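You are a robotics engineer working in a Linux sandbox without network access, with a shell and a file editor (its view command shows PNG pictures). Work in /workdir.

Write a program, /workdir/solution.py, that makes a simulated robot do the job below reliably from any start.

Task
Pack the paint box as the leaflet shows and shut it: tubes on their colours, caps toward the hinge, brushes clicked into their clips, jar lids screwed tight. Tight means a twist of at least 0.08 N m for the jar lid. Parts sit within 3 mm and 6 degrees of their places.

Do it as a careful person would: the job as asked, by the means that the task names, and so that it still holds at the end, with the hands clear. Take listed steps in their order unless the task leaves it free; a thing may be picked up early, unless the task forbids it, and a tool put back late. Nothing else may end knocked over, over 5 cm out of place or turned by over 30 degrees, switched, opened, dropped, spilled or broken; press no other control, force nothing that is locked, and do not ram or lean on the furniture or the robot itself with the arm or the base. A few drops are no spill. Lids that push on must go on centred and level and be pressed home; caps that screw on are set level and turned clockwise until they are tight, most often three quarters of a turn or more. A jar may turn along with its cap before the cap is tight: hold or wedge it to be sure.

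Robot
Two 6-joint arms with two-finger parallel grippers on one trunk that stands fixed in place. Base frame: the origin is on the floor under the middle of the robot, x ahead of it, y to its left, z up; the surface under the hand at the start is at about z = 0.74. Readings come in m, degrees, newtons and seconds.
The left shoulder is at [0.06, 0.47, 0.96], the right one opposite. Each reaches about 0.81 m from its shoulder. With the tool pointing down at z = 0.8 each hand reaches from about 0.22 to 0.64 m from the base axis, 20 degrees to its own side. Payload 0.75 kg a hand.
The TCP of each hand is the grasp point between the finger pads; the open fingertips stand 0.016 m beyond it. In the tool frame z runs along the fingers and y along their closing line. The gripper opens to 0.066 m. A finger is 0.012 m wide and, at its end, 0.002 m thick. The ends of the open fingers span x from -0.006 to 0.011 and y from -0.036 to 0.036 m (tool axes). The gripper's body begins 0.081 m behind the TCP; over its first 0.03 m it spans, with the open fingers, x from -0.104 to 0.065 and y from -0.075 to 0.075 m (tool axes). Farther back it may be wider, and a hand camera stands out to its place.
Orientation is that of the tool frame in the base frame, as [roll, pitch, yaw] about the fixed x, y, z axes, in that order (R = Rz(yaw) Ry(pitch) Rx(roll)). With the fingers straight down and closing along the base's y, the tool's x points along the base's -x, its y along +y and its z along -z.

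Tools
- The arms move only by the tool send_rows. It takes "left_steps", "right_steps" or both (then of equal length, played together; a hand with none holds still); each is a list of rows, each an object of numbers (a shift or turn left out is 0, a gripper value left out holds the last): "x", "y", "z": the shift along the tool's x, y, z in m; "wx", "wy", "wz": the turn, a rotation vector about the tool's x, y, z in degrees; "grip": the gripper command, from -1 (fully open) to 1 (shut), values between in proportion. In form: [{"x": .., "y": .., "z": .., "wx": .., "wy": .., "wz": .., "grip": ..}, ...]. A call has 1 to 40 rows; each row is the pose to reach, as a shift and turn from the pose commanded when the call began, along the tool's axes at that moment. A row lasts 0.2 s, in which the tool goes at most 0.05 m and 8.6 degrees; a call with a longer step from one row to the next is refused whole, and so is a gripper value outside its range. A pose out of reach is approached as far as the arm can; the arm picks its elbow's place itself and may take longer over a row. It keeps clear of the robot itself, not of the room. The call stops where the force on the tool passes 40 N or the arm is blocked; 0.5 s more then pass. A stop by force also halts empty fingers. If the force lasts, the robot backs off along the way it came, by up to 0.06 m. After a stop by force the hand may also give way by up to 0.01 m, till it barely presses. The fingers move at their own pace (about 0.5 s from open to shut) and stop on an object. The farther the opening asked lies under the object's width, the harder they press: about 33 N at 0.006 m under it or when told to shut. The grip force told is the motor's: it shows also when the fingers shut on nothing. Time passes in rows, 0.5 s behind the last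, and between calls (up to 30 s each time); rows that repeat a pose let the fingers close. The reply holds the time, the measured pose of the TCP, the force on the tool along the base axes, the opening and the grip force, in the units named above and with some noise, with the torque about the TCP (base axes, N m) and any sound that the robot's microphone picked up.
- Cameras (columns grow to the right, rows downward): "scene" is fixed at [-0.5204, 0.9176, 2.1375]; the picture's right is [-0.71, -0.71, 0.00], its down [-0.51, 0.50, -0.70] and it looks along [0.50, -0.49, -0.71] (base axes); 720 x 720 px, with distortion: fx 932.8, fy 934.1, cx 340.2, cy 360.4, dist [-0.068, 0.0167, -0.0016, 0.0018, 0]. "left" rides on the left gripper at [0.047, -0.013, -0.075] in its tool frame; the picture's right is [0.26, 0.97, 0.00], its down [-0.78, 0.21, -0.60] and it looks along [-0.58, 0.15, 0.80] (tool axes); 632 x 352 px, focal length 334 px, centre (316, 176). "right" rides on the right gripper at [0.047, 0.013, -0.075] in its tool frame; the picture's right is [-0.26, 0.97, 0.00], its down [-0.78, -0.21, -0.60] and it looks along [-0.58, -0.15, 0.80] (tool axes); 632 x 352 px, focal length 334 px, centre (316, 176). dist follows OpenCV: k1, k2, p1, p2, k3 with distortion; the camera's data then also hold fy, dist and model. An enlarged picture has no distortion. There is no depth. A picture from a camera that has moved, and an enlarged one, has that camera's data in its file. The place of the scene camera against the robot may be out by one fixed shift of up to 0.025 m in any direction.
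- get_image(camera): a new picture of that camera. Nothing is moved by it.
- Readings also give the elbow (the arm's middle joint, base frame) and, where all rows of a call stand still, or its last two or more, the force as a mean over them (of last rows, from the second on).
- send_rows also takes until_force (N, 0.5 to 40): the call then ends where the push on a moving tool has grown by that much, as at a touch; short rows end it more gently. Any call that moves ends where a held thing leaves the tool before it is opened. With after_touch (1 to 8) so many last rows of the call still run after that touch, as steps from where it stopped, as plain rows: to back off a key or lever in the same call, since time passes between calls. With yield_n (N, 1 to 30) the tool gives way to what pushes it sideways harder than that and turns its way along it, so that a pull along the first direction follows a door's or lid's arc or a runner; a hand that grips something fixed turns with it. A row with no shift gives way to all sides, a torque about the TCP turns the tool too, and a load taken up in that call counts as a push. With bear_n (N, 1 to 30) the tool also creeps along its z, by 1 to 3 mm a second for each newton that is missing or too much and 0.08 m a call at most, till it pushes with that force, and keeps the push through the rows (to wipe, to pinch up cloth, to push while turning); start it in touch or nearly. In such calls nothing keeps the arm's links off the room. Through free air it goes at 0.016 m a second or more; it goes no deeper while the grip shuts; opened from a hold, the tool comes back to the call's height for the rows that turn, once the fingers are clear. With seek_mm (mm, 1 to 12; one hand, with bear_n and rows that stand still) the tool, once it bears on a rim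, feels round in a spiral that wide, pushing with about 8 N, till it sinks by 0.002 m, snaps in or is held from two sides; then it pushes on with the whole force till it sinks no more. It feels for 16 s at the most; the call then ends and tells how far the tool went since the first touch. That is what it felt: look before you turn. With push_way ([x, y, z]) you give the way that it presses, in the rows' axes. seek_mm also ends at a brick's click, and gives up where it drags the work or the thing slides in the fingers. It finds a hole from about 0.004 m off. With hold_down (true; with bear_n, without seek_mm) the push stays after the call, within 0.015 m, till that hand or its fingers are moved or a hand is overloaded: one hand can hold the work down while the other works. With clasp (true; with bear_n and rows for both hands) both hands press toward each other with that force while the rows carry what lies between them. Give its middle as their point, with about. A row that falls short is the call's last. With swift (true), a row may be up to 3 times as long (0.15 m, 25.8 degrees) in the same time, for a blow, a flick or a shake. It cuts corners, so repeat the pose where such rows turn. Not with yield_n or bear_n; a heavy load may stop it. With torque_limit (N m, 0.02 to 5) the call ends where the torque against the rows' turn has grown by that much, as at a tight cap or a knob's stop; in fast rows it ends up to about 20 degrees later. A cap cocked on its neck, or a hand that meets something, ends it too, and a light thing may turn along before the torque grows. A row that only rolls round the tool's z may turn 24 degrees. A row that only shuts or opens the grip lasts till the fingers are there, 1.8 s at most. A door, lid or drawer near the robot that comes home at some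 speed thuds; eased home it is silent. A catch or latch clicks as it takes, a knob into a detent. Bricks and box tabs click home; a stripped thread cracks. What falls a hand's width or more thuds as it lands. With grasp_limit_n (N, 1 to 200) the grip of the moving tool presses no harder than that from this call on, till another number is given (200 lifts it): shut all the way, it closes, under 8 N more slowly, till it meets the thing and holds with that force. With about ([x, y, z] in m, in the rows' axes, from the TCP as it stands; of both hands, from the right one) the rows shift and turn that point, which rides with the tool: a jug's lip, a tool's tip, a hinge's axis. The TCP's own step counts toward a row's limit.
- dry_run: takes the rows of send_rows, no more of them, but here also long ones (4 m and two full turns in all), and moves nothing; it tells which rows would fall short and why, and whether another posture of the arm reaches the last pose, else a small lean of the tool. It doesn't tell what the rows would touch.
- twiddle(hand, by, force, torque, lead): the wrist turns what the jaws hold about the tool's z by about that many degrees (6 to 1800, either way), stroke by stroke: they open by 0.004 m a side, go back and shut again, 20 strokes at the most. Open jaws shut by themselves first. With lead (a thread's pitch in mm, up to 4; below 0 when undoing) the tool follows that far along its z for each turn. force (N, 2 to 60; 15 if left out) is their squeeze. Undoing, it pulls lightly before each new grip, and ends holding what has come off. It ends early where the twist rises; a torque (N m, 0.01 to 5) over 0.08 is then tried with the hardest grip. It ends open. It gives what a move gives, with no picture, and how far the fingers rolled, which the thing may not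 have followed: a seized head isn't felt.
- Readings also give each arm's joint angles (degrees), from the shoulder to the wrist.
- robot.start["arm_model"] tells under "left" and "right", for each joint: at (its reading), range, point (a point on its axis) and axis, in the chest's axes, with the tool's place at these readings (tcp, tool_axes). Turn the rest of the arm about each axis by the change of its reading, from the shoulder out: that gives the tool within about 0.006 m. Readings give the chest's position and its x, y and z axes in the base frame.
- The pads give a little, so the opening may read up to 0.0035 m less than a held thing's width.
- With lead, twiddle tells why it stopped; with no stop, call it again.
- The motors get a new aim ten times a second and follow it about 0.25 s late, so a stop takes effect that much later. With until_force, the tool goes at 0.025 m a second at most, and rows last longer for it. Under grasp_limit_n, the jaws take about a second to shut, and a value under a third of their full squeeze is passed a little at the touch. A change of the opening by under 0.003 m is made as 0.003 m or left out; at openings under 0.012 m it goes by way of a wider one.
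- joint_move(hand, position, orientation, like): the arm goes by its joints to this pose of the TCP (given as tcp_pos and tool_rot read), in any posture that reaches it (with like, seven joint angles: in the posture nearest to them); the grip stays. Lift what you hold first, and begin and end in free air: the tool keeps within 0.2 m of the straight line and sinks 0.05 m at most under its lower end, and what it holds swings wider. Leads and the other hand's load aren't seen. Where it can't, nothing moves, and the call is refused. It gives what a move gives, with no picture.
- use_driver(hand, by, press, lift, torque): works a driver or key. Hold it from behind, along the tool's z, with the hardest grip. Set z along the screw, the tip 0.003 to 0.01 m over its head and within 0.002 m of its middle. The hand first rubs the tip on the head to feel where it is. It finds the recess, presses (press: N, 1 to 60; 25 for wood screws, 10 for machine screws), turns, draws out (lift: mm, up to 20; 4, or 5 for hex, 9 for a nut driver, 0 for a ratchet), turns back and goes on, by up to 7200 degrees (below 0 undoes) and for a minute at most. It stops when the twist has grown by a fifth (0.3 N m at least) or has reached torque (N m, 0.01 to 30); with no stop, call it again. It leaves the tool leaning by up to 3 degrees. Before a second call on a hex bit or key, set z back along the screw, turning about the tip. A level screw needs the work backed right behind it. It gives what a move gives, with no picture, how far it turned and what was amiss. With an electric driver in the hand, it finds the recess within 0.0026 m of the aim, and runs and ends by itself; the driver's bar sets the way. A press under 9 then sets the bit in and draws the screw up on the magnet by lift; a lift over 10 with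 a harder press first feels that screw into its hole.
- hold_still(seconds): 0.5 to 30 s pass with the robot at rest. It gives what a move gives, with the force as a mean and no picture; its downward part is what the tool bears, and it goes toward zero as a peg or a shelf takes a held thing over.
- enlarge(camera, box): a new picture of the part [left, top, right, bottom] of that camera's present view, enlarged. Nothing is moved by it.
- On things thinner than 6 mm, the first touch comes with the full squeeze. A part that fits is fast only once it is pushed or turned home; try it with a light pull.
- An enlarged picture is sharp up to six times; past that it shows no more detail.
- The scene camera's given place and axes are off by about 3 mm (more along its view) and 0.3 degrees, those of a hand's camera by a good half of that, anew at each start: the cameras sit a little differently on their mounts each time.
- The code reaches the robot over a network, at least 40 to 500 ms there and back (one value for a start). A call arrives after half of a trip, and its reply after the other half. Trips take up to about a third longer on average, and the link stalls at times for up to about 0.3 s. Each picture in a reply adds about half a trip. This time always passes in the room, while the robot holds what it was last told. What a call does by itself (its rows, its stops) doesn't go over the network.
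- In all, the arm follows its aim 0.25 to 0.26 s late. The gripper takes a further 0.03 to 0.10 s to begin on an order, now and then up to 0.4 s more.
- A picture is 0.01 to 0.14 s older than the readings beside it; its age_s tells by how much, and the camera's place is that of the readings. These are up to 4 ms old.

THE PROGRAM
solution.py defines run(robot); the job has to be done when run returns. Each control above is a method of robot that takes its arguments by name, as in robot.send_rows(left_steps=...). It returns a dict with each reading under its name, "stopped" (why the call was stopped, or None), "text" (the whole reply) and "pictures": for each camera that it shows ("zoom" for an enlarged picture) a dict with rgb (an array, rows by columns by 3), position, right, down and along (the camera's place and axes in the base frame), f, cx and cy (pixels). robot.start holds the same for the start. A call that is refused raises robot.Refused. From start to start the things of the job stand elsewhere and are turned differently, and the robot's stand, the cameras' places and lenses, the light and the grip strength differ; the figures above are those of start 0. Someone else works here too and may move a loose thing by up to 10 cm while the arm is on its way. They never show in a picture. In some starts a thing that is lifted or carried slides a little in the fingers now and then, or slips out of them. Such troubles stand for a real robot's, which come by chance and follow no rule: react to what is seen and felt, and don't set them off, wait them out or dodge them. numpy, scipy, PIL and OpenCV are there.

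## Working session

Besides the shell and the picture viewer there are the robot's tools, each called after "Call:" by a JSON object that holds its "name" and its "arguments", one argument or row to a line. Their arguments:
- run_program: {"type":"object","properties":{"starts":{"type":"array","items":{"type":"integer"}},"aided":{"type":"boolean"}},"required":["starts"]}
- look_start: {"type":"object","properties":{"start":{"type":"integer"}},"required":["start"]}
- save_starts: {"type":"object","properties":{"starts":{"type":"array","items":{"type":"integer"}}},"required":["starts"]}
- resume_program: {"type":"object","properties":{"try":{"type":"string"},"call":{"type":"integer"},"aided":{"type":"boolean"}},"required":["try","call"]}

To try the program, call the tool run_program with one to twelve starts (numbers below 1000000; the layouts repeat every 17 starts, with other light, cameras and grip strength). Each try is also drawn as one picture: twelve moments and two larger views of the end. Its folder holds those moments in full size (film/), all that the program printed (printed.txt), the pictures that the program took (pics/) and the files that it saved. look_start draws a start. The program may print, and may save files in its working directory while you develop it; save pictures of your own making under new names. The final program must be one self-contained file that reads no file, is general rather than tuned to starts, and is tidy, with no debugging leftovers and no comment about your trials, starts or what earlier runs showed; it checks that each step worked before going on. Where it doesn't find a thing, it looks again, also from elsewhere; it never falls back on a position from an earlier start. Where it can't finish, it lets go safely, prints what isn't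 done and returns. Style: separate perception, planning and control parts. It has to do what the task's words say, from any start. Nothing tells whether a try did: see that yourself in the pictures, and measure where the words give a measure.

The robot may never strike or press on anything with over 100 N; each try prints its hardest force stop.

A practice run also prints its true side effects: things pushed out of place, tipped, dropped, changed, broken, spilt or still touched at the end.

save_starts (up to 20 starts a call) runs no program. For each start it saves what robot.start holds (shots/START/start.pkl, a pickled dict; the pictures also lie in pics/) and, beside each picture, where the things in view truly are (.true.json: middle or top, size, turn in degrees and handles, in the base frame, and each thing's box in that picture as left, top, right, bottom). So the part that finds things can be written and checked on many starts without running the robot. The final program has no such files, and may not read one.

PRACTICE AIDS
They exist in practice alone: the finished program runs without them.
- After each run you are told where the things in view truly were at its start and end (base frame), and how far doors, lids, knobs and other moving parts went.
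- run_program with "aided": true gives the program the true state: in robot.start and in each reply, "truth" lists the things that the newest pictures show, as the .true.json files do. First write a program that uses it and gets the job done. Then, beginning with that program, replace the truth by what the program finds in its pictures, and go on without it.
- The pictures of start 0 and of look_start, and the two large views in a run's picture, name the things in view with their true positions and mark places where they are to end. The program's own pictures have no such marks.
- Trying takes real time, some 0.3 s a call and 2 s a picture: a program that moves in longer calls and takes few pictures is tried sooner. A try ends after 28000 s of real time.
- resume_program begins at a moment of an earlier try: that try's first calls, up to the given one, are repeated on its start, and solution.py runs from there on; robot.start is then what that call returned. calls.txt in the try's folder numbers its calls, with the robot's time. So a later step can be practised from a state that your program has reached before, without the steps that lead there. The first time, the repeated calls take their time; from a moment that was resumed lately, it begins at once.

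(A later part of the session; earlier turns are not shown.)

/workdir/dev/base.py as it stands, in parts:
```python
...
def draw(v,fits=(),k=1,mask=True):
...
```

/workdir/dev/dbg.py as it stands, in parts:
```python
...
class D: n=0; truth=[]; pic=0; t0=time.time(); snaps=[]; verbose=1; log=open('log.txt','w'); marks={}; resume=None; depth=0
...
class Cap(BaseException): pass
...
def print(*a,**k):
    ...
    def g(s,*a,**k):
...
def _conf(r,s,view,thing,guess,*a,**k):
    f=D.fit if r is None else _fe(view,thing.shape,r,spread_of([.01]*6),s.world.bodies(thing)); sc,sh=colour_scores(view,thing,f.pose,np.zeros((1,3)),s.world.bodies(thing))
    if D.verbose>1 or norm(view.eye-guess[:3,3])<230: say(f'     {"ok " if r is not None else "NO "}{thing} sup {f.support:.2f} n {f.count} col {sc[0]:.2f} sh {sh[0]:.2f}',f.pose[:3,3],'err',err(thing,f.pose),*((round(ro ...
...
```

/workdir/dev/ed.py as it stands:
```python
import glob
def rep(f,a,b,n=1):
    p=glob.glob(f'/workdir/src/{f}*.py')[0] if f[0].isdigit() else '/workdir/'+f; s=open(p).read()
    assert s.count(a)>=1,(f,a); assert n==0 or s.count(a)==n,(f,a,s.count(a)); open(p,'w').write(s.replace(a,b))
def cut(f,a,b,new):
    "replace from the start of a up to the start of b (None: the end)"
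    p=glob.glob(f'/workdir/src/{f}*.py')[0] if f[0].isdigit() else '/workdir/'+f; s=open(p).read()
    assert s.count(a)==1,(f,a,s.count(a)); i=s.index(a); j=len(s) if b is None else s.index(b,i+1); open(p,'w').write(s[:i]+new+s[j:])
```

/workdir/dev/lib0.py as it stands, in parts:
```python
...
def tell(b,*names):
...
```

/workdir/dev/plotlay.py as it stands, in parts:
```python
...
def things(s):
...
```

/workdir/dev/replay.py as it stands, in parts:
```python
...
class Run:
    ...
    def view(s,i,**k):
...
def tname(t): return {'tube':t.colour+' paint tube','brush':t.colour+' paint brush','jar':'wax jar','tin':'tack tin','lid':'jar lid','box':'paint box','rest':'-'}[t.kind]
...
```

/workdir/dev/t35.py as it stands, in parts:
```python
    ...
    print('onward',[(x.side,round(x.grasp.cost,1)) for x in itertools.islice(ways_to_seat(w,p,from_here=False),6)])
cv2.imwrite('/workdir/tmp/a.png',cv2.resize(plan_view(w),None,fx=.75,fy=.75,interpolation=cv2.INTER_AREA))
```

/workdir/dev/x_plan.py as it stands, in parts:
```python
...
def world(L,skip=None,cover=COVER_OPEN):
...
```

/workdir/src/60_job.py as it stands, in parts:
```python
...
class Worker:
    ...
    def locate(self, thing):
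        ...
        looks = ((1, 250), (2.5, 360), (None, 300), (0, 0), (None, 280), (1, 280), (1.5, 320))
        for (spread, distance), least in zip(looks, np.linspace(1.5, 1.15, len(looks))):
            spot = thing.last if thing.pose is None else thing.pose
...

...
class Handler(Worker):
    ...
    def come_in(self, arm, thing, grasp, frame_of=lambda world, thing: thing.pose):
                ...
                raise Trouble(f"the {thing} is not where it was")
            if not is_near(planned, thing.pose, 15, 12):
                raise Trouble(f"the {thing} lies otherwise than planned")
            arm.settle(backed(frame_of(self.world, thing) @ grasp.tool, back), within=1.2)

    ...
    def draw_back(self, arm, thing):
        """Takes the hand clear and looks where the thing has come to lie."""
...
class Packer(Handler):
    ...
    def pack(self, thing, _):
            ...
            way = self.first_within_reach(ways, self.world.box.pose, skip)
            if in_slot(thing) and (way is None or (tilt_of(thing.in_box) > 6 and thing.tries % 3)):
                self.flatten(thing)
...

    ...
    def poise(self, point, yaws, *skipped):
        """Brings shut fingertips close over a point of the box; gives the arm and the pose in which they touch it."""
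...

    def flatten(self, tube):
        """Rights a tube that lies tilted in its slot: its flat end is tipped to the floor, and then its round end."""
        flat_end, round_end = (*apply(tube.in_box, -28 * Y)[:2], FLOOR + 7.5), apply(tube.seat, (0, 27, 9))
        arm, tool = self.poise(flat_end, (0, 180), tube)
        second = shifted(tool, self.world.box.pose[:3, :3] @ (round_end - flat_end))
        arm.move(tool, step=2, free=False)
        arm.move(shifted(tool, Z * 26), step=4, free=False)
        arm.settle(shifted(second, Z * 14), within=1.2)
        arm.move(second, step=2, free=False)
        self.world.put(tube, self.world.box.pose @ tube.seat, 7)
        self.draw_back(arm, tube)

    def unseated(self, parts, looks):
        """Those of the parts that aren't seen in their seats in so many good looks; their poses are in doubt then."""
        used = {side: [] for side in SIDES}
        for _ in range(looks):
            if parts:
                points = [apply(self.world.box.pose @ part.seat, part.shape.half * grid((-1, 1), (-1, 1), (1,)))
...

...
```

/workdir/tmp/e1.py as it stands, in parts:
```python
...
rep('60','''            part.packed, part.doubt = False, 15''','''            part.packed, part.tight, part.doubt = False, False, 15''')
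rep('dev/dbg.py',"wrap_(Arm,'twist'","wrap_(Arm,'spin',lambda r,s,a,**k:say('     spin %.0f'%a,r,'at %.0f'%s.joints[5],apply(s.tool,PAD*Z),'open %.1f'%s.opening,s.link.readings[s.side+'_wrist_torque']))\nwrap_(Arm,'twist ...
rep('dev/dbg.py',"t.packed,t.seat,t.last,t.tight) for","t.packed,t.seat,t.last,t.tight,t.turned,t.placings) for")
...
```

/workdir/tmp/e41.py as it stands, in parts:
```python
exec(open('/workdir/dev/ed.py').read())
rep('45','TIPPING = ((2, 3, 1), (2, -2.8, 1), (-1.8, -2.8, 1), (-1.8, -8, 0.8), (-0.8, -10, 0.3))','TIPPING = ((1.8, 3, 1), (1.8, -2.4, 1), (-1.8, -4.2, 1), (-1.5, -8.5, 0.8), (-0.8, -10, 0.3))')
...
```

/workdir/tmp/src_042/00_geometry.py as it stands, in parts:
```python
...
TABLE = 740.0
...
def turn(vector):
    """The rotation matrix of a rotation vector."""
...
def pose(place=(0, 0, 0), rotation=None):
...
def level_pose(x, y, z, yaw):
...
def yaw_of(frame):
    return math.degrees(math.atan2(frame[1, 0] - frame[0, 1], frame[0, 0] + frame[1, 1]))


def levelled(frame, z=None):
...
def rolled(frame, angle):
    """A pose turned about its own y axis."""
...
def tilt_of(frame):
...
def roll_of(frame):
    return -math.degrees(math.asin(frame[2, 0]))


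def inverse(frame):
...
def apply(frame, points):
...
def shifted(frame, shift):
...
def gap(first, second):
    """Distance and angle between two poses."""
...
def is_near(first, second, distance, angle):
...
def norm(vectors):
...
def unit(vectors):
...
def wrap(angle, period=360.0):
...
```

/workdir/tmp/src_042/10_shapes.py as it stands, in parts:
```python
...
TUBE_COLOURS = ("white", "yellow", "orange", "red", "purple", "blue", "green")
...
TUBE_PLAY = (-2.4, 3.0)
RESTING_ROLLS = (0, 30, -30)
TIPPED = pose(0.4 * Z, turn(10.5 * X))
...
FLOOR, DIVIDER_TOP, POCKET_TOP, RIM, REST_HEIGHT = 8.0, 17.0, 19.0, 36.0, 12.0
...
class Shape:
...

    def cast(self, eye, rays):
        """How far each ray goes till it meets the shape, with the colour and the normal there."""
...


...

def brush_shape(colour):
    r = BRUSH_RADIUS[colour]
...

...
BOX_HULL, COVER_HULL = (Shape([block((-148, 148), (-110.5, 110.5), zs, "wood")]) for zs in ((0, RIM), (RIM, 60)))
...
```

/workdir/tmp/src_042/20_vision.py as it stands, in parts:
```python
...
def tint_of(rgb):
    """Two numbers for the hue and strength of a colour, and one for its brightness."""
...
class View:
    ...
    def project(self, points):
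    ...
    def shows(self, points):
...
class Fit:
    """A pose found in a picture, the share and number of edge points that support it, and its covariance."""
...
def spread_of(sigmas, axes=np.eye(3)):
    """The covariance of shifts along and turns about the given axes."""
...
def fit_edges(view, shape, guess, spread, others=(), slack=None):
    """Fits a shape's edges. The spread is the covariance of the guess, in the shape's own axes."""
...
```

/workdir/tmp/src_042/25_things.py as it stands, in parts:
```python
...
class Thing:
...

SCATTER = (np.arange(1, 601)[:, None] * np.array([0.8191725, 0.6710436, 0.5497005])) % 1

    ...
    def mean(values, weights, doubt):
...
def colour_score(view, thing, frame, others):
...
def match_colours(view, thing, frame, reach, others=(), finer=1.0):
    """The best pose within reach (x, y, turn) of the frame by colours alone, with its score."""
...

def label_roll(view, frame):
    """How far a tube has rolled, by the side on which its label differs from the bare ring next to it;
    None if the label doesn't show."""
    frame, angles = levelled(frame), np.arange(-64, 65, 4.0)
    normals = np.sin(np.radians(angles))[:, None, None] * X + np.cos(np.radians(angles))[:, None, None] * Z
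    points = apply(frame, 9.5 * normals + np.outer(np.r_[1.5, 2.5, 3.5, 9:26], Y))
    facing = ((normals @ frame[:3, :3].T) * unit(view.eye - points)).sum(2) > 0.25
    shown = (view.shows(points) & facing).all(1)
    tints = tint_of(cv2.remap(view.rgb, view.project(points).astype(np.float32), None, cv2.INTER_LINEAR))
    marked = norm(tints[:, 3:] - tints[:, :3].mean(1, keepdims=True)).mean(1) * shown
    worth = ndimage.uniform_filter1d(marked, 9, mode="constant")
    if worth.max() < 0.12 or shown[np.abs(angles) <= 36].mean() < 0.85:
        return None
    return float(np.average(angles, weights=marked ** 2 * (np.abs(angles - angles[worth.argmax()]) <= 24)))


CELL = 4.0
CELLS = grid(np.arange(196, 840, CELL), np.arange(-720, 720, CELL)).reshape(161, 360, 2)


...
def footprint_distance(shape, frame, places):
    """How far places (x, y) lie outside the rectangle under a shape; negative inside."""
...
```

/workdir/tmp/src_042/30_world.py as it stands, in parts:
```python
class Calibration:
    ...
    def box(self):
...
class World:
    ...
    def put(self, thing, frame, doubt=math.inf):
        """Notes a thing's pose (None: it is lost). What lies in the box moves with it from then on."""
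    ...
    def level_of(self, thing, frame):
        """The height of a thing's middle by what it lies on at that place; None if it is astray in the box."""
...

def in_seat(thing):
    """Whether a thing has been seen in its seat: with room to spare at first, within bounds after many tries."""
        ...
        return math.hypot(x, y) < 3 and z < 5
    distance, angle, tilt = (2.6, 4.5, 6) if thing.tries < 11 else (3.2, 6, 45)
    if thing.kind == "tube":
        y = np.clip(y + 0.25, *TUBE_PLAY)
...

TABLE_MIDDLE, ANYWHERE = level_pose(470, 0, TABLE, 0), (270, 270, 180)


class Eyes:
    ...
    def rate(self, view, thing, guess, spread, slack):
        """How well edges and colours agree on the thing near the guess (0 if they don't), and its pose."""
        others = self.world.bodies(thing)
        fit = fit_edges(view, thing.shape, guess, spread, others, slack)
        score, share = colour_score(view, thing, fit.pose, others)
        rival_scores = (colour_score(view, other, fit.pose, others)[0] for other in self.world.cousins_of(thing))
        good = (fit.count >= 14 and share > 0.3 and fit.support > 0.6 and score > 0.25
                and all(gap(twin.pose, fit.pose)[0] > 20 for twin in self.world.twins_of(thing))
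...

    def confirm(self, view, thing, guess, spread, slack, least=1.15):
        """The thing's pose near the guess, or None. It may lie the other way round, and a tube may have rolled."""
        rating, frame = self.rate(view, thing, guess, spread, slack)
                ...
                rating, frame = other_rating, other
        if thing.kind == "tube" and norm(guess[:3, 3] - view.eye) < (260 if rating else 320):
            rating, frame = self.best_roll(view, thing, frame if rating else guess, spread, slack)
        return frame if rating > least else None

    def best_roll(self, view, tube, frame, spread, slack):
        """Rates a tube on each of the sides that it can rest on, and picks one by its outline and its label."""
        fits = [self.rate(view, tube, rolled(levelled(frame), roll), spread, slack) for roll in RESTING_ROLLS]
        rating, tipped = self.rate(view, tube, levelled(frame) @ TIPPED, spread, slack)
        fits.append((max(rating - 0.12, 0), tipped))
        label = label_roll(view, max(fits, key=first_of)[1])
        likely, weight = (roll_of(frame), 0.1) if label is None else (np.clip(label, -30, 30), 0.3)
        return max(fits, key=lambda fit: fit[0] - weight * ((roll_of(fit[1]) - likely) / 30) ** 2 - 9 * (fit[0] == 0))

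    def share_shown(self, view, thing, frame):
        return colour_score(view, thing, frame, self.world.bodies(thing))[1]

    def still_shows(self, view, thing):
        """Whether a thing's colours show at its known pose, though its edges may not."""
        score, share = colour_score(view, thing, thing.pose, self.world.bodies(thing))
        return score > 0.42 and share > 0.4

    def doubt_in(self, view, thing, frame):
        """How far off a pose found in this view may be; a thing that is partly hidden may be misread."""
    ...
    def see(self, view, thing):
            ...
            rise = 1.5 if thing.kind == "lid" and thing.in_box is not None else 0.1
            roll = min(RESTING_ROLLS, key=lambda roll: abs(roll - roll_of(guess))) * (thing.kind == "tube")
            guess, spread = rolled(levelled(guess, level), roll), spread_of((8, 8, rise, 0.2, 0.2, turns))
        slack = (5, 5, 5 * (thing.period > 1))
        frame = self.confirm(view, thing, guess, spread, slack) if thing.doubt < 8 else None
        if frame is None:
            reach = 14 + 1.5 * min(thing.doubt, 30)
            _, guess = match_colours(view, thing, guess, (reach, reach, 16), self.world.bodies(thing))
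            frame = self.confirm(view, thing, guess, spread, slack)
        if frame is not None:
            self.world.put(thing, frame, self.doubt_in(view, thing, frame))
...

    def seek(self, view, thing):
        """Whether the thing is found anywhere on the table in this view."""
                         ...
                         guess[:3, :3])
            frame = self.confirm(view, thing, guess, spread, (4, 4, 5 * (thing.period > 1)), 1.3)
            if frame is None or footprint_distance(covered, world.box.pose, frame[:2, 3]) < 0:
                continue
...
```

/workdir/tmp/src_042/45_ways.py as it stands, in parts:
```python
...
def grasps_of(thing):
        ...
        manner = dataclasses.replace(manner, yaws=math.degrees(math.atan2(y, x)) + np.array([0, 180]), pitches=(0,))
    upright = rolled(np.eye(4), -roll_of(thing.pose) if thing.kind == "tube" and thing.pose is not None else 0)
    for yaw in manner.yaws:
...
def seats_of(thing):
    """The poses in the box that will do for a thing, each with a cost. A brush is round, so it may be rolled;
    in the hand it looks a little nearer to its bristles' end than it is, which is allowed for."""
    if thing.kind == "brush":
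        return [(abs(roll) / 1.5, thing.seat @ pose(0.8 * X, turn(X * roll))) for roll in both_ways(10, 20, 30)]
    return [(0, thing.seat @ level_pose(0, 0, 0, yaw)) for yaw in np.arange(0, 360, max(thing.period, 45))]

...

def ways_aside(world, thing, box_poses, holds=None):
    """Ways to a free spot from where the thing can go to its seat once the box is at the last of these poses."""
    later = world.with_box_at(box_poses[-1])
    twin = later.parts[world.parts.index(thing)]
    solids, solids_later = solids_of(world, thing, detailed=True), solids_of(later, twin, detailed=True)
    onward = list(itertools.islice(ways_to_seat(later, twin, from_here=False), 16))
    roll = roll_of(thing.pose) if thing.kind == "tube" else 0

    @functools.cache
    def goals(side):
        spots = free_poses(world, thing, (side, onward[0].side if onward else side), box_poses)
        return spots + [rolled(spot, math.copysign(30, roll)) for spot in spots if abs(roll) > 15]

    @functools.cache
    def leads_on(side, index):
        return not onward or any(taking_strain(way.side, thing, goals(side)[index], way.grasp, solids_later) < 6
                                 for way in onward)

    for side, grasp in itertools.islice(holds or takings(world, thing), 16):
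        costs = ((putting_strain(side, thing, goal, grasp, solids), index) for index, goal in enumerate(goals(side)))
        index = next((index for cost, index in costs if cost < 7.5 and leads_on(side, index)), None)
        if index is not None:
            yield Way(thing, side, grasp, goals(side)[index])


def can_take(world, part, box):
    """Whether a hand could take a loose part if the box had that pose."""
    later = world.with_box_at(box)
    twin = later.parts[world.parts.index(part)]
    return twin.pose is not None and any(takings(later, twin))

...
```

```bash
cd /workdir; python3 - <<'E'
exec(open('dev/ed.py').read())
rep('00','''    return math.degrees(math.atan2(frame[1, 0] - frame[0, 1], frame[0, 0] + frame[1, 1]))''','''    return math.degrees(math.atan2(-frame[0, 1], frame[1, 1]))''')
rep('00','''    return -math.degrees(math.asin(frame[2, 0]))''','''    return math.degrees(math.atan2(-frame[2, 0], frame[2, 2]))''')
rep('10','RESTING_ROLLS = (0, 30, -30)','RESTING_ROLLS = (0, 30, -30, 90, -90, 150, -150, 180)')
rep('10','''    def cast(self, eye, rays):''','''    def turned(self, rotation):
        """A copy whose faces and edges are turned about its middle."""
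        other = copy.copy(self)
        other.planes = np.c_[self.planes[:, :3] @ rotation.T, self.planes[:, 3]].astype(np.float32)
        other.edges = self.edges @ rotation.T
        return other

    def cast(self, eye, rays):''')
rep('10','''def brush_shape(colour):''','''def resting(level, roll):
    """A tube's pose when it has rolled so far from a level pose; on edge, its flat end props it up."""
    prop = max(0.0, 13.3 * abs(math.sin(math.radians(roll))) - 9.3)
    return rolled(level @ pose(0.38 * prop * Z, turn(-0.725 * prop * X)), roll)


def brush_shape(colour):''')
rep('25','''SCATTER =''','''def resting_roll(thing):
    """The roll that a tube has come to rest at; nought for other things."""
    roll = roll_of(thing.pose) if thing.kind == "tube" and thing.pose is not None else 0
    return min(RESTING_ROLLS, key=lambda each: abs(wrap(each - roll)))


SCATTER =''')
cut('25','def label_roll(view','CELL = 4.0','''def label_roll(view, frame):
    """How far a tube has rolled, by the side along which its label and print make light and dark alternate;
    180 if its top is bare, and None if the view doesn't tell."""
    frame, angles = levelled(frame), np.arange(-64, 65, 4.0)
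    normals = np.sin(np.radians(angles))[:, None, None] * X + np.cos(np.radians(angles))[:, None, None] * Z
    points = apply(frame, 9.5 * normals + np.outer(np.arange(5, 27.5, 0.5), Y))
    facing = ((normals @ frame[:3, :3].T) * unit(view.eye - points)).sum(2) > 0.45
    shown = (view.shows(points) & facing).all(1)
    light = tint_of(cv2.remap(view.rgb, view.project(points).astype(np.float32), None, cv2.INTER_LINEAR))[..., 2]
    marked = np.abs(light - ndimage.gaussian_filter1d(light, 4, axis=1, mode="nearest")).mean(1) * shown
    worth = ndimage.uniform_filter1d(marked, 7, mode="constant")
    if shown[np.abs(angles) <= 36].mean() < 0.85:
        return None
    if worth.max() < 0.038:
        return 180 if worth.max() < 0.031 else None
    return float(np.average(angles, weights=marked ** 2 * (np.abs(angles - angles[worth.argmax()]) <= 24)))


''')
rep('30','''        """How well edges and colours agree on the thing near the guess (0 if they don't), and its pose."""
        others = self.world.bodies(thing)
        fit = fit_edges(view, thing.shape, guess, spread, others, slack)
''','''        """How well edges and colours agree on the thing near the guess (0 if they don't), and its pose.
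        Spread and slack count along level axes."""
        others, lean = self.world.bodies(thing), inverse(levelled(guess)) @ guess
        fit = fit_edges(view, thing.shape.turned(lean[:3, :3]), levelled(guess), spread, others, slack)
        fit.pose = fit.pose @ lean
''')
cut('30','    def best_roll(self','    def share_shown','''    def best_roll(self, view, tube, frame, spread, slack):
        """Rates a tube on each of the sides that it can rest on, and picks one by its outline, its label and its
        last known roll. In the box a wall may hide the label."""
        level = levelled(frame, self.world.level_of(tube, frame))
        fits = [self.rate(view, tube, resting(level, roll), spread, slack) for roll in RESTING_ROLLS[:4]]
        rating, tipped = self.rate(view, tube, level @ TIPPED, spread, slack)
        fits.append((max(rating - 0.12, 0), tipped))
        label = label_roll(view, max(fits, key=first_of)[1])
        overturned = label == 180 and footprint_distance(BOX_HULL, self.world.box.pose, frame[:2, 3]) > 0
        likely, weight = (roll_of(frame), 0.1) if label in (None, 180) else (label, 0.3)

        def merit(fit):
            off = roll_of(fit[1]) - likely
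            ruled_out = fit[0] == 0 or (overturned and abs(roll_of(fit[1])) < 60)
            return fit[0] - weight * min(abs(wrap(off, 180)) / 30, 1.3) ** 2 - abs(wrap(off)) / 1e4 - 9 * ruled_out
        return max(fits + [(rating, rolled(each, 180)) for rating, each in fits], key=merit)

''')
rep('30','''            roll = min(RESTING_ROLLS, key=lambda roll: abs(roll - roll_of(guess))) * (thing.kind == "tube")
            guess, spread = rolled(levelled(guess, level), roll), spread_of((8, 8, rise, 0.2, 0.2, turns))
''','''            guess = resting(levelled(guess, level), resting_roll(thing))
            spread = spread_of((8, 8, rise, 0.2, 0.2, turns))
''')
rep('30','''            _, guess = match_colours(view, thing, guess, (reach, reach, 16), self.world.bodies(thing))
            frame = self.confirm(view, thing, guess, spread, slack)
''','''            _, found = match_colours(view, thing, levelled(guess), (reach, reach, 16), self.world.bodies(thing))
            frame = self.confirm(view, thing, found @ inverse(levelled(guess)) @ guess, spread, slack)
''')
rep('30','''    distance, angle, tilt = (2.6, 4.5, 6) if thing.tries < 11 else (3.2, 6, 45)
''','''    distance, angle, tilt = (2.6, 4.5, 6) if thing.tries < MANY_TRIES else (3.2, 6, 181)
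''')
rep('30','''def in_seat(thing):''','''MANY_TRIES = 13


def in_seat(thing):''')
rep('45','''    return [(0, thing.seat @ level_pose(0, 0, 0, yaw))''','''    if thing.kind == "tube" and thing.tries >= MANY_TRIES:
        return [(0, thing.seat), (5, rolled(thing.seat, 180))]
    return [(0, thing.seat @ level_pose(0, 0, 0, yaw))''')
rep('45','''    in the hand it looks a little nearer to its bristles' end than it is, which is allowed for."""''','''    in the hand it looks a little nearer to its bristles' end than it is, which is allowed for. A tube goes in with
    its label down only if it won't be turned over."""''')
cut('45','def ways_aside(','def can_take(','''def ways_aside(world, thing, box_poses, holds=None):
    """Ways to a free spot from where the thing can go to its seat once the box is at the last of these poses.
    A tube that has rolled is turned back toward label-up, as far as two slanting holds allow."""
    later = world.with_box_at(box_poses[-1])
    twin = later.parts[world.parts.index(thing)]
    solids, solids_later = solids_of(world, thing, detailed=True), solids_of(later, twin, detailed=True)
    onward = list(itertools.islice(ways_to_seat(later, twin, from_here=False), 16))
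    now = resting_roll(thing)

    @functools.cache
    def goals(side, roll):
        sides = (side, onward[0].side if onward else side)
        return [resting(spot, roll) for spot in free_poses(world, thing, sides, box_poses)]

    @functools.cache
    def leads_on(side, roll, index):
        return not onward or any(taking_strain(way.side, thing, goals(side, roll)[index], way.grasp, solids_later) < 6
                                 for way in onward)

    for roll in [each for each in RESTING_ROLLS if abs(each) < abs(now) and abs(wrap(each - now)) <= 60] + [now]:
        fitting = ((side, grasp) for side, grasp in holds or takings(world, thing)
                   if abs(rolled(np.eye(4), roll) @ grasp.tool)[2, 1] < 0.55)
        for side, grasp in itertools.islice(fitting, 16):
            for index, goal in enumerate(goals(side, roll)):
                if putting_strain(side, thing, goal, grasp, solids) < 7.5 and leads_on(side, roll, index):
                    yield Way(thing, side, grasp, goal)
                    break


''')
rep('45','''    upright = rolled(np.eye(4), -roll_of(thing.pose) if thing.kind == "tube" and thing.pose is not None else 0)''','''    upright = rolled(np.eye(4), -resting_roll(thing))''')
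cut('60','    def flatten(self','    def unseated(self','''    def flatten(self, tube):
        """Rights a tube that lies tilted or off the middle in its slot. Its flat end is tipped to the floor, which
        rolls it level and slides it toward its cap, and drawn to where it belongs; then its round end is pressed."""
        flat_end, round_end = (*apply(tube.in_box, -28 * Y)[:2], FLOOR + 7.5), apply(tube.seat, (0, 27, 9))
        off = (tube.in_box - tube.seat)[:2, 3] + (-resting_roll(tube) / 10, 2.2)
        arm, tool = self.poise(flat_end, (0, 180), tube)
        axes = self.world.box.pose[:3, :3]
        drawn, second = shifted(tool, -axes[:, :2] @ off), shifted(tool, axes @ (round_end - flat_end))
        arm.move(tool, step=2, free=False)
        arm.move(drawn, step=1, free=False)
        arm.move(shifted(drawn, Z * 26), step=4, free=False)
        arm.settle(shifted(second, Z * 14), within=1.2)
        arm.move(second, step=2, free=False)
        self.world.put(tube, self.world.box.pose @ tube.seat, 7)
        self.draw_back(arm, tube)

''')
rep('60','''            if in_slot(thing) and (way is None or (tilt_of(thing.in_box) > 6 and thing.tries % 3)):''','''            if in_slot(thing) and tilt_of(thing.in_box) < 45 and (way is None or thing.tries % 3):''')
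E
cat > dev/t41.py <<'E'
# re-run see() on recorded tube looks with the present code
exec(open('/workdir/dev/replay.py').read())
import collections
C=collections.Counter()
for name in sys.argv[1:]:
    R=Run(name)
    for i,sn in enumerate(R.snaps):
        if sn['cam']=='scene' or sn['file'] is None or i+1>=len(R.snaps) or sn['n']<40: continue
        eye=np.array(sn['pos'])*1e3; nx=R.snaps[i+1]['things']; cand=[]
        for k in range(7):
            p0,d0,b0=sn['things'][2+k][:3]; p=nx[2+k][0]; ts=[t for t in sn['truth'] if t['name']==TUBE_COLOURS[k]+' paint tube']
            if p0 is None or not ts or d0>40 or norm(p0[:3,3]-eye)>270 or norm(p0[:3,3]-np.array(ts[0]['centre'])*1e3)>25: continue
            changed=p is None or not np.array_equal(b0 if b0 is not None else p0, nx[2+k][2] if b0 is not None else p)
            if changed and (p is None or nx[2+k][1]<40): cand.append((k,ts[0],p))
        if not cand: continue
        sn,w,e,v=R.view(i)
        if any(w.tubes[k].in_box is not None for k,*_ in cand): e.see_box(v)
        for k,tr,old in cand:
            t=w.tubes[k]; ok=e.see(v,t); tl=round(tilt_of(t.pose)) if ok else None
            good=ok and abs(tl-tr['tilt'])<8; C[good]+=1
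            if not good or tr['tilt']>45: print(name,sn['n'],t,'box' if t.in_box is not None else '','true',tr['tilt'],'now',tl,'roll',round(roll_of(t.pose)),'old',None if old is None else round(tilt_of(old)),'far %.0f'%norm(t.pose[:3,3]-v.eye),'lab',label_roll(v,t.pose),(t.pose[:3,3]-np.array(tr['centre'])*1e3).round(1),flush=True)
print(C)
E
(python3 dev/t41.py 043_start52 043_start51 043_start53 043_start56 043_start58 042_start38  > tmp/o1.txt 2>&1 &  python3 dev/t41.py 043_start66 043_start59 043_start60 043_start63 043_start64 042_start50 039_start4 > tmp/o2.txt 2>&1; wait); cat tmp/o1.txt tmp/o2.txt | cut -c1-150
```

```text
043_start52 98 white tube  true 0 now None roll 0 old 10 far 163 lab -16.46623607497299 [-3.5  4.2  0.3]
043_start52 221 purple tube  true 150 now 150 roll 150 old 30 far 166 lab 180 [ 5.6 -1.6  0.3]
043_start52 227 purple tube  true 150 now 150 roll 150 old 30 far 164 lab 180 [ 4.7 -1.8  0.3]
043_start52 250 purple tube box true 180 now 0 roll 0 old 0 far 171 lab None [ 1.6 -3.3  0.5]
043_start52 647 purple tube box true 180 now 0 roll 0 old 0 far 264 lab 180 [ 1.9 -2.3  0.5]
043_start51 200 red tube  true 90 now 90 roll 90 old None far 167 lab 180 [ 4.6  1.6 -0.2]
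043_start51 220 red tube  true 90 now None roll 0 old None far 167 lab 180 [15.   4.4 -1.6]
043_start51 253 red tube  true 90 now 90 roll 90 old None far 173 lab 180 [ 4.3  0.9 -0.2]
043_start51 276 red tube  true 90 now 90 roll 90 old None far 167 lab 180 [ 4.2  0.9 -0.2]
043_start51 444 red tube  true 90 now None roll 0 old None far 170 lab 180 [15.4  0.4 -1.7]
043_start51 484 red tube  true 90 now 150 roll -150 old 30 far 167 lab 180 [ 1.8  0.6 -1.7]
043_start51 487 red tube  true 90 now 90 roll 90 old 30 far 126 lab 180 [ 2.3  1.  -0.2]
043_start56 42 orange tube  true 0 now None roll 0 old None far 220 lab None [-1.5 -1.   0.3]
043_start58 395 white tube box true 11 now 0 roll 0 old 0 far 209 lab 1.3447786891342435 [-3.6 -0.4 -0.5]
043_start58 831 white tube box true 9 now 0 roll 0 old 0 far 211 lab 0.7816617305962628 [-4.1 -0.6 -0.5]
042_start38 128 white tube box true 30 now None roll -30 old 30 far 250 lab -13.970233195598835 [ 7.4  0.7 -3. ]
Counter({True: 146, False: 10})
043_start66 196 red tube  true 150 now 30 roll 30 old 30 far 167 lab None [ 3.2 -1.4  0.3]
043_start66 201 red tube  true 150 now 150 roll -150 old 0 far 164 lab 180 [ 3.6 -1.3  0.3]
043_start66 206 red tube  true 150 now 30 roll 30 old 30 far 167 lab None [ 3.5 -1.6  0.3]
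043_start66 284 red tube  true 150 now 150 roll -150 old 30 far 162 lab 180 [ 3.5 -0.9  0.3]
043_start66 308 red tube box true 180 now 0 roll 0 old 0 far 167 lab 180 [ 2.7 -1.1  0.5]
043_start66 819 red tube box true 180 now 0 roll 0 old 0 far 267 lab 180 [ 3.1 -1.5  0.5]
042_start50 451 yellow tube box true 0 now None roll 0 old 0 far 228 lab None [-1.4  0.7  0.4]
042_start50 451 orange tube box true 0 now None roll 0 old 0 far 222 lab None [-1.5  1.5  0.5]
042_start50 451 blue tube box true 0 now None roll 0 old 0 far 235 lab None [-1.7  1.6  0.4]
042_start50 451 green tube box true 0 now None roll 0 old 0 far 249 lab None [-2.1  1.4  0.5]
039_start4 125 white tube box true 30 now 90 roll -90 old 30 far 212 lab None [36. -3.  2.]
Counter({True: 153, False: 9})
```

```bash
cd /workdir; cat > dev/t42.py <<'E'
exec(open('/workdir/dev/replay.py').read())
ims=[]
_rate=Eyes.rate
def rate(s,view,thing,guess,spread,slack):
    r,f=_rate(s,view,thing,guess,spread,slack); o=s.world.bodies(thing); g=fit_edges(view,thing.shape,f,spread_of([.01]*6),o)
    print('   roll %.0f r %.2f sup %.2f n %d col %.2f sh %.2f'%(roll_of(f),r,g.support,g.count,*colour_score(view,thing,f,o)),f[:3,3]); return r,f
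Eyes.rate=rate
for a in sys.argv[1:]:
    name,n,k=a.split(':'); R=Run(name); sn,w,e,v=R.view(R.index(int(n))); t=w.parts[int(k)]
    print(a,t,t.pose[:3,3],t.doubt,t.in_box is not None and e.see_box(v),[(x['centre'],x['tilt']) for x in sn['truth'] if x['name']==tname(t)]); print(e.see(v,t))
    im=draw(v,[(t.shape,t.pose)]); ims.append(im)
cv2.imwrite('tmp/a.png',np.hstack(ims))
E
sed -n 30,40p dev/base.py; python3 dev/t42.py 039_start4:125:0 043_start52:98:0 042_start50:451:1
```

```text
    if mask: cv2.drawContours(im,[c*k for c in cv2.findContours(v.free,cv2.RETR_LIST,1)[0]],-1,(255,0,255),1)
    for shape,T,others in fits:
        for u in v.project(apply(T,outline_of(v,shape,T,others).points)): cv2.circle(im,tuple(np.round(((u+.5)*k-.5)*16).astype(int)),10,(0,255,0),-1,16,4)
    return im
039_start4:125:0 white tube [324.51 128.46 754.7 ] 15 True [([0.315, 0.129, 0.757], 30)]
   roll -30 r 0.00 sup 0.49 n 82 col 0.69 sh 0.77 [354.07 127.06 757.5 ]
   roll 0 r 0.00 sup 0.43 n 102 col 0.52 sh 0.82 [352.33 122.7  757.5 ]
   roll 30 r 0.00 sup 0.46 n 111 col 0.62 sh 0.80 [354.19 121.51 757.5 ]
   roll -30 r 0.00 sup 0.49 n 82 col 0.69 sh 0.77 [354.07 127.06 757.5 ]
   roll 90 r 1.36 sup 0.63 n 81 col 0.70 sh 0.73 [350.95 126.   759.02]
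   roll 0 r 0.00 sup 0.38 n 86 col 0.60 sh 0.79 [352.63 122.17 757.9 ]
TrueTraceback (most recent call last):
  File "/workdir/dev/t42.py", line 11, in <module>
    im=draw(v,[(t.shape,t.pose)]); ims.append(im)
  File "<string>", line 31, in draw
ValueError: not enough values to unpack (expected 3, got 2)
```

View /workdir/tmp/a.png

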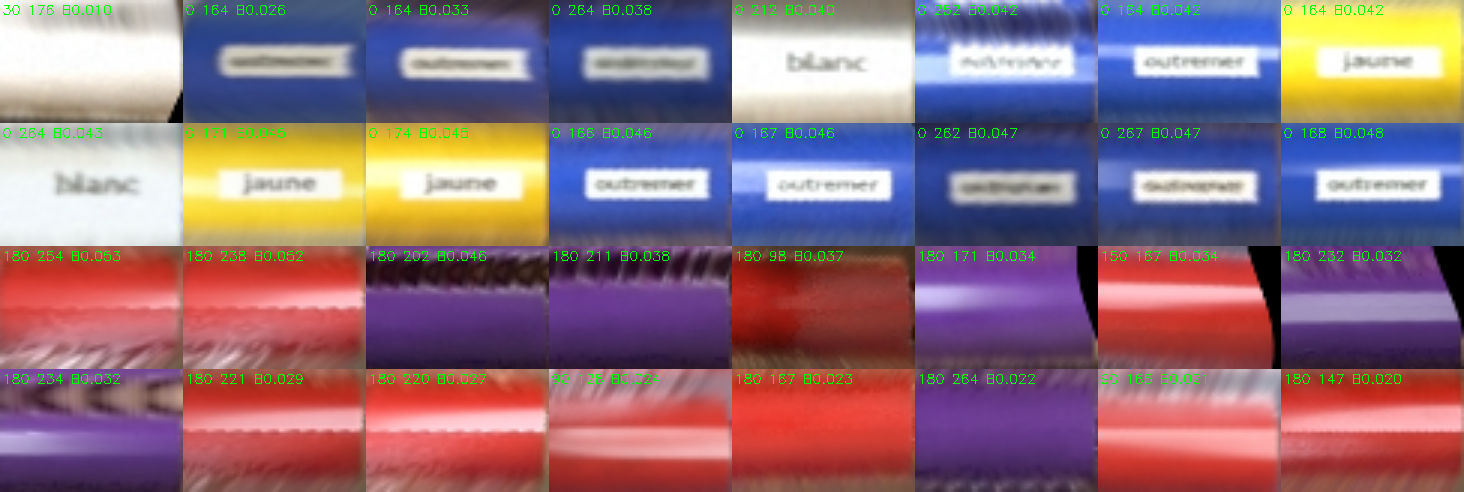

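```bash
cd /workdir; sed -i 's/\[(t.shape,t.pose)\]/[(t.shape,t.pose,w.bodies(t))]/' dev/t42.py; python3 dev/t42.py 039_start4:125:0 043_start52:98:0 042_start50:451:1
```

```text
039_start4:125:0 white tube [324.51 128.46 754.7 ] 15 True [([0.315, 0.129, 0.757], 30)]
   roll -30 r 0.00 sup 0.49 n 82 col 0.69 sh 0.77 [354.07 127.06 757.5 ]
   roll 0 r 0.00 sup 0.43 n 102 col 0.52 sh 0.82 [352.33 122.7  757.5 ]
   roll 30 r 0.00 sup 0.46 n 111 col 0.62 sh 0.80 [354.19 121.51 757.5 ]
   roll -30 r 0.00 sup 0.49 n 82 col 0.69 sh 0.77 [354.07 127.06 757.5 ]
   roll 90 r 1.36 sup 0.63 n 81 col 0.70 sh 0.73 [350.95 126.   759.02]
   roll 0 r 0.00 sup 0.38 n 86 col 0.60 sh 0.79 [352.63 122.17 757.9 ]
True
043_start52:98:0 white tube [450.48 204.19 749.31] 12.0 False [([0.454, 0.2, 0.749], 0)]
   roll 0 r 1.27 sup 0.62 n 112 col 0.71 sh 0.55 [455.19 192.48 749.3 ]
   roll 0 r 0.00 sup 0.48 n 118 col 0.60 sh 0.79 [455.06 192.33 749.3 ]
   roll 0 r 0.00 sup 0.61 n 112 col 0.71 sh 0.55 [455.21 192.46 749.3 ]
   roll 30 r 0.00 sup 0.60 n 111 col 0.67 sh 0.54 [455.26 192.65 749.3 ]
   roll -30 r 0.00 sup 0.50 n 106 col 0.75 sh 0.65 [455.37 192.55 749.3 ]
   roll 90 r 0.00 sup 0.55 n 103 col 0.72 sh 0.69 [455.53 193.03 750.82]
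   roll 0 r 0.00 sup 0.50 n 113 col 0.67 sh 0.52 [457.59 193.65 749.7 ]
False
042_start50:451:1 yellow tube [315.66 109.69 757.44] 3.074435378534652 True [([0.317, 0.109, 0.757], 0)]
   roll -0 r 0.00 sup 0.63 n 57 col 0.29 sh 0.24 [316.52 109.82 757.5 ]
   roll -0 r 0.00 sup 0.63 n 57 col 0.29 sh 0.24 [316.52 109.82 757.5 ]
   roll 30 r 0.00 sup 0.80 n 55 col 0.25 sh 0.26 [316.43 109.71 757.5 ]
   roll -30 r 0.00 sup 0.67 n 51 col 0.29 sh 0.26 [316.52 111.28 757.5 ]
   roll 90 r 0.00 sup 0.76 n 54 col 0.31 sh 0.25 [316.09 108.93 759.02]
   roll -0 r 0.00 sup 0.54 n 52 col 0.30 sh 0.28 [319.64 109.02 757.9 ]
   roll 0 r 0.00 sup 0.67 n 58 col 0.33 sh 0.25 [317.43 119.57 757.5 ]
   roll 0 r 0.00 sup 0.67 n 58 col 0.33 sh 0.25 [317.43 119.57 757.5 ]
   roll 30 r 0.00 sup 0.73 n 56 col 0.29 sh 0.26 [316.63 112.94 757.5 ]
   roll -30 r 0.00 sup 0.65 n 54 col 0.36 sh 0.27 [316.78 115.3  757.5 ]
   roll 90 r 0.86 sup 0.65 n 54 col 0.31 sh 0.33 [316.99 119.36 759.02]
   roll 0 r 0.00 sup 0.39 n 38 col 0.21 sh 0.19 [318.29 118.09 757.9 ]
False
```

View /workdir/tmp/a.png

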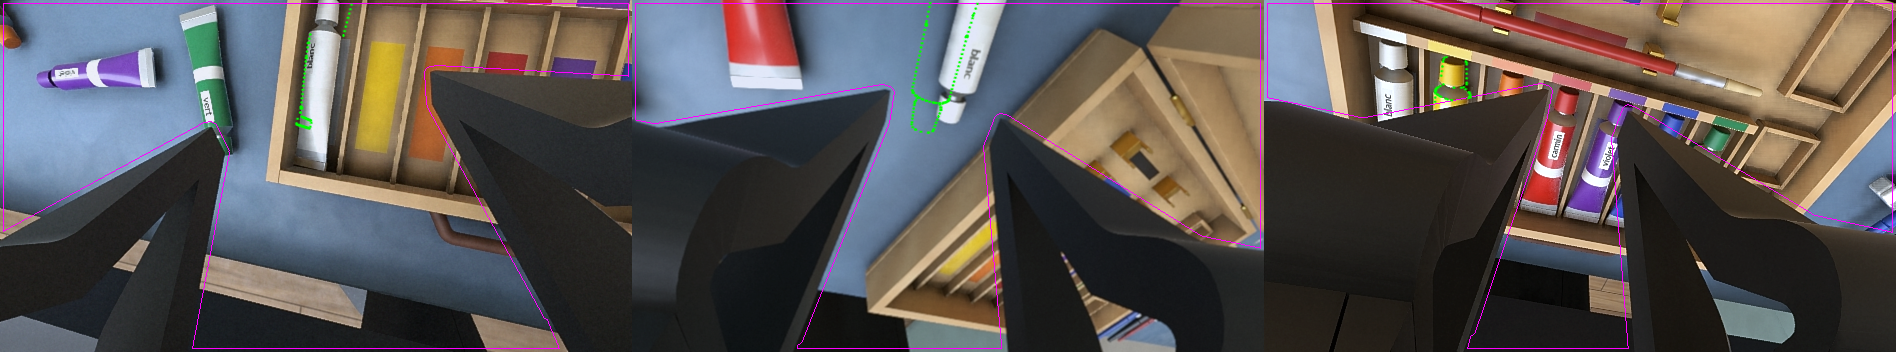

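```bash
cd /workdir; python3 - <<'E'
exec(open('dev/ed.py').read())
rep('30','''    def confirm(self, view, thing, guess, spread, slack, least=1.15):
        """The thing's pose near the guess, or None. It may lie the other way round, and a tube may have rolled."""''','''    def confirm(self, view, thing, guess, spread, slack):
        """Rates the thing near the guess, where it may lie the other way round, and a tube may have rolled."""''')
rep('30','''< (260 if rating else 320):
            rating, frame = self.best_roll(view, thing, frame if rating else guess, spread, slack)
        return frame if rating > least else None
''','''< (280 if rating else 320):
            return self.best_roll(view, thing, frame if rating else guess, spread, slack)
        return rating, frame
''')
cut('30','''        slack = (5, 5, 5 * (thing.period > 1))
        frame = self.confirm''','    def seek(self','''        slack = np.array([5, 5, 5 * (thing.period > 1)])
        rating, frame = self.confirm(view, thing, guess, spread, slack)
        if rating < FAIR or thing.doubt >= 8:
            reach = 14 + 1.5 * min(thing.doubt, 30)
            _, found = match_colours(view, thing, levelled(guess), (reach, reach, 16), self.world.bodies(thing))
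            guess, slack = found @ inverse(levelled(guess)) @ guess, slack + 4 * Y * (thing.kind == "tube")
            rating, frame = max(self.confirm(view, thing, guess, spread, slack), (rating, frame), key=first_of)
        if rating >= FAIR:
            self.world.put(thing, frame, self.doubt_in(view, thing, frame))
        return rating >= FAIR

''')
rep('30','''            frame = self.confirm(view, thing, guess, spread, (4, 4, 5 * (thing.period > 1)), 1.3)
            if frame is None or footprint''','''            rating, frame = self.confirm(view, thing, guess, spread, (4, 4, 5 * (thing.period > 1)))
            if rating < FAIR + 0.15 or footprint''')
rep('30','''TABLE_MIDDLE, ANYWHERE = level_pose(470, 0, TABLE, 0), (270, 270, 180)
''','''TABLE_MIDDLE, ANYWHERE = level_pose(470, 0, TABLE, 0), (270, 270, 180)
FAIR = 1.15
''')
rep('60','np.linspace(1.5, 1.15, len(looks))','np.linspace(1.5, FAIR, len(looks))')
rep('60','''            if not is_near(planned, thing.pose, 15, 12):
                raise''','''            if not is_near(planned, thing.pose, 15, 12):
                thing.doubt = max(thing.doubt, 15 * (gap(planned, thing.pose)[0] > 15))
                raise''')
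rep('dev/dbg.py','''    f=D.fit if r is None else''','''    r=r[1] if r[0]>=FAIR else None
    f=D.fit if r is None else''')
rep('dev/dbg.py','''f=D.fit if r is None else _fe''','''f=Fit(guess,D.fit.support,D.fit.count) if r is None else _fe''')
E
grep -n "confirm(" src/*.py dev/*.py | cut -c1-140; (python3 dev/t41.py 043_start52 043_start51 043_start53 043_start56 043_start58 042_start38 043_start65 > tmp/o1.txt 2>&1 &  python3 dev/t41.py 043_start66 043_start59 043_start60 043_start63 043_start64 042_start50 039_start4 042_start42 > tmp/o2.txt 2>&1; wait); cat tmp/o1.txt tmp/o2.txt | cut -c1-150
```

```text
src/30_world.py:420:    def confirm(self, view, thing, guess, spread, slack):
src/30_world.py:473:        rating, frame = self.confirm(view, thing, guess, spread, slack)
src/30_world.py:478:            rating, frame = max(self.confirm(view, thing, guess, spread, slack), (rating, frame), key=first_of)
src/30_world.py:499:            rating, frame = self.confirm(view, thing, guess, spread, (4, 4, 5 * (thing.period > 1)))
dev/p1.py:99:    def confirm(self, view, thing, guess, spread, slack, least=1.15):
dev/p1.py:120:        frame = self.confirm(view, thing, guess, spread, slack) if thing.doubt < 8 else None
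dev/p1.py:124:            frame = self.confirm(view, thing, guess, spread, slack)
dev/p1.py:141:            frame = self.confirm(view, thing, guess, spread, (4, 4, 5 * (thing.period > 1)), 1.3) if score > 0.33 else None
dev/p4.py:77:cut('30','        for score, guess in search(view','            frame = self.confirm(view, thing, guess, spread, (4, 4','''    
043_start52 221 purple tube  true 150 now 150 roll 150 old 30 far 166 lab 180 [ 5.6 -1.6  0.3]
043_start52 227 purple tube  true 150 now 150 roll 150 old 30 far 164 lab 180 [ 4.7 -1.8  0.3]
043_start52 250 purple tube box true 180 now 0 roll 0 old 0 far 171 lab None [ 1.6 -3.3  0.5]
043_start52 647 purple tube box true 180 now 0 roll 0 old 0 far 264 lab 180 [ 1.9 -2.2  0.5]
043_start51 200 red tube  true 90 now 90 roll 90 old None far 167 lab 180 [ 4.6  1.6 -0.2]
043_start51 220 red tube  true 90 now None roll 0 old None far 167 lab 180 [15.   4.4 -1.6]
043_start51 253 red tube  true 90 now 90 roll 90 old None far 173 lab 180 [ 4.3  0.9 -0.2]
043_start51 276 red tube  true 90 now 90 roll 90 old None far 167 lab 180 [ 4.2  0.9 -0.2]
043_start51 444 red tube  true 90 now None roll 0 old None far 170 lab 180 [15.4  0.4 -1.7]
043_start51 484 red tube  true 90 now 150 roll -150 old 30 far 167 lab 180 [ 1.8  0.6 -1.7]
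043_start51 487 red tube  true 90 now 90 roll 90 old 30 far 126 lab 180 [ 2.3  1.  -0.2]
043_start56 42 orange tube  true 0 now None roll 0 old None far 220 lab None [-1.5 -1.   0.3]
043_start58 395 white tube box true 11 now 0 roll 0 old 0 far 209 lab 1.3447786891342435 [-3.6 -0.4 -0.5]
043_start58 831 white tube box true 9 now 0 roll 0 old 0 far 211 lab 0.7816617305962628 [-4.1 -0.6 -0.5]
Counter({True: 266, False: 8})
043_start66 196 red tube  true 150 now 30 roll 30 old 30 far 167 lab None [ 3.2 -1.4  0.3]
043_start66 201 red tube  true 150 now 150 roll -150 old 0 far 164 lab 180 [ 3.6 -1.3  0.3]
043_start66 206 red tube  true 150 now 30 roll 30 old 30 far 167 lab None [ 3.5 -1.6  0.3]
043_start66 284 red tube  true 150 now 150 roll -150 old 30 far 162 lab 180 [ 3.5 -0.9  0.3]
043_start66 308 red tube box true 180 now 0 roll 0 old 0 far 167 lab 180 [ 2.7 -1.1  0.5]
043_start66 819 red tube box true 180 now 0 roll 0 old 0 far 267 lab 180 [ 3.1 -1.5  0.5]
042_start50 451 yellow tube box true 0 now None roll 0 old 0 far 228 lab None [-1.4  0.7  0.4]
042_start50 451 orange tube box true 0 now None roll 0 old 0 far 222 lab None [-1.5  1.5  0.5]
042_start50 451 blue tube box true 0 now None roll 0 old 0 far 235 lab None [-1.7  1.6  0.4]
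042_start50 451 green tube box true 0 now None roll 0 old 0 far 249 lab None [-2.1  1.4  0.5]
Counter({True: 175, False: 8})
```

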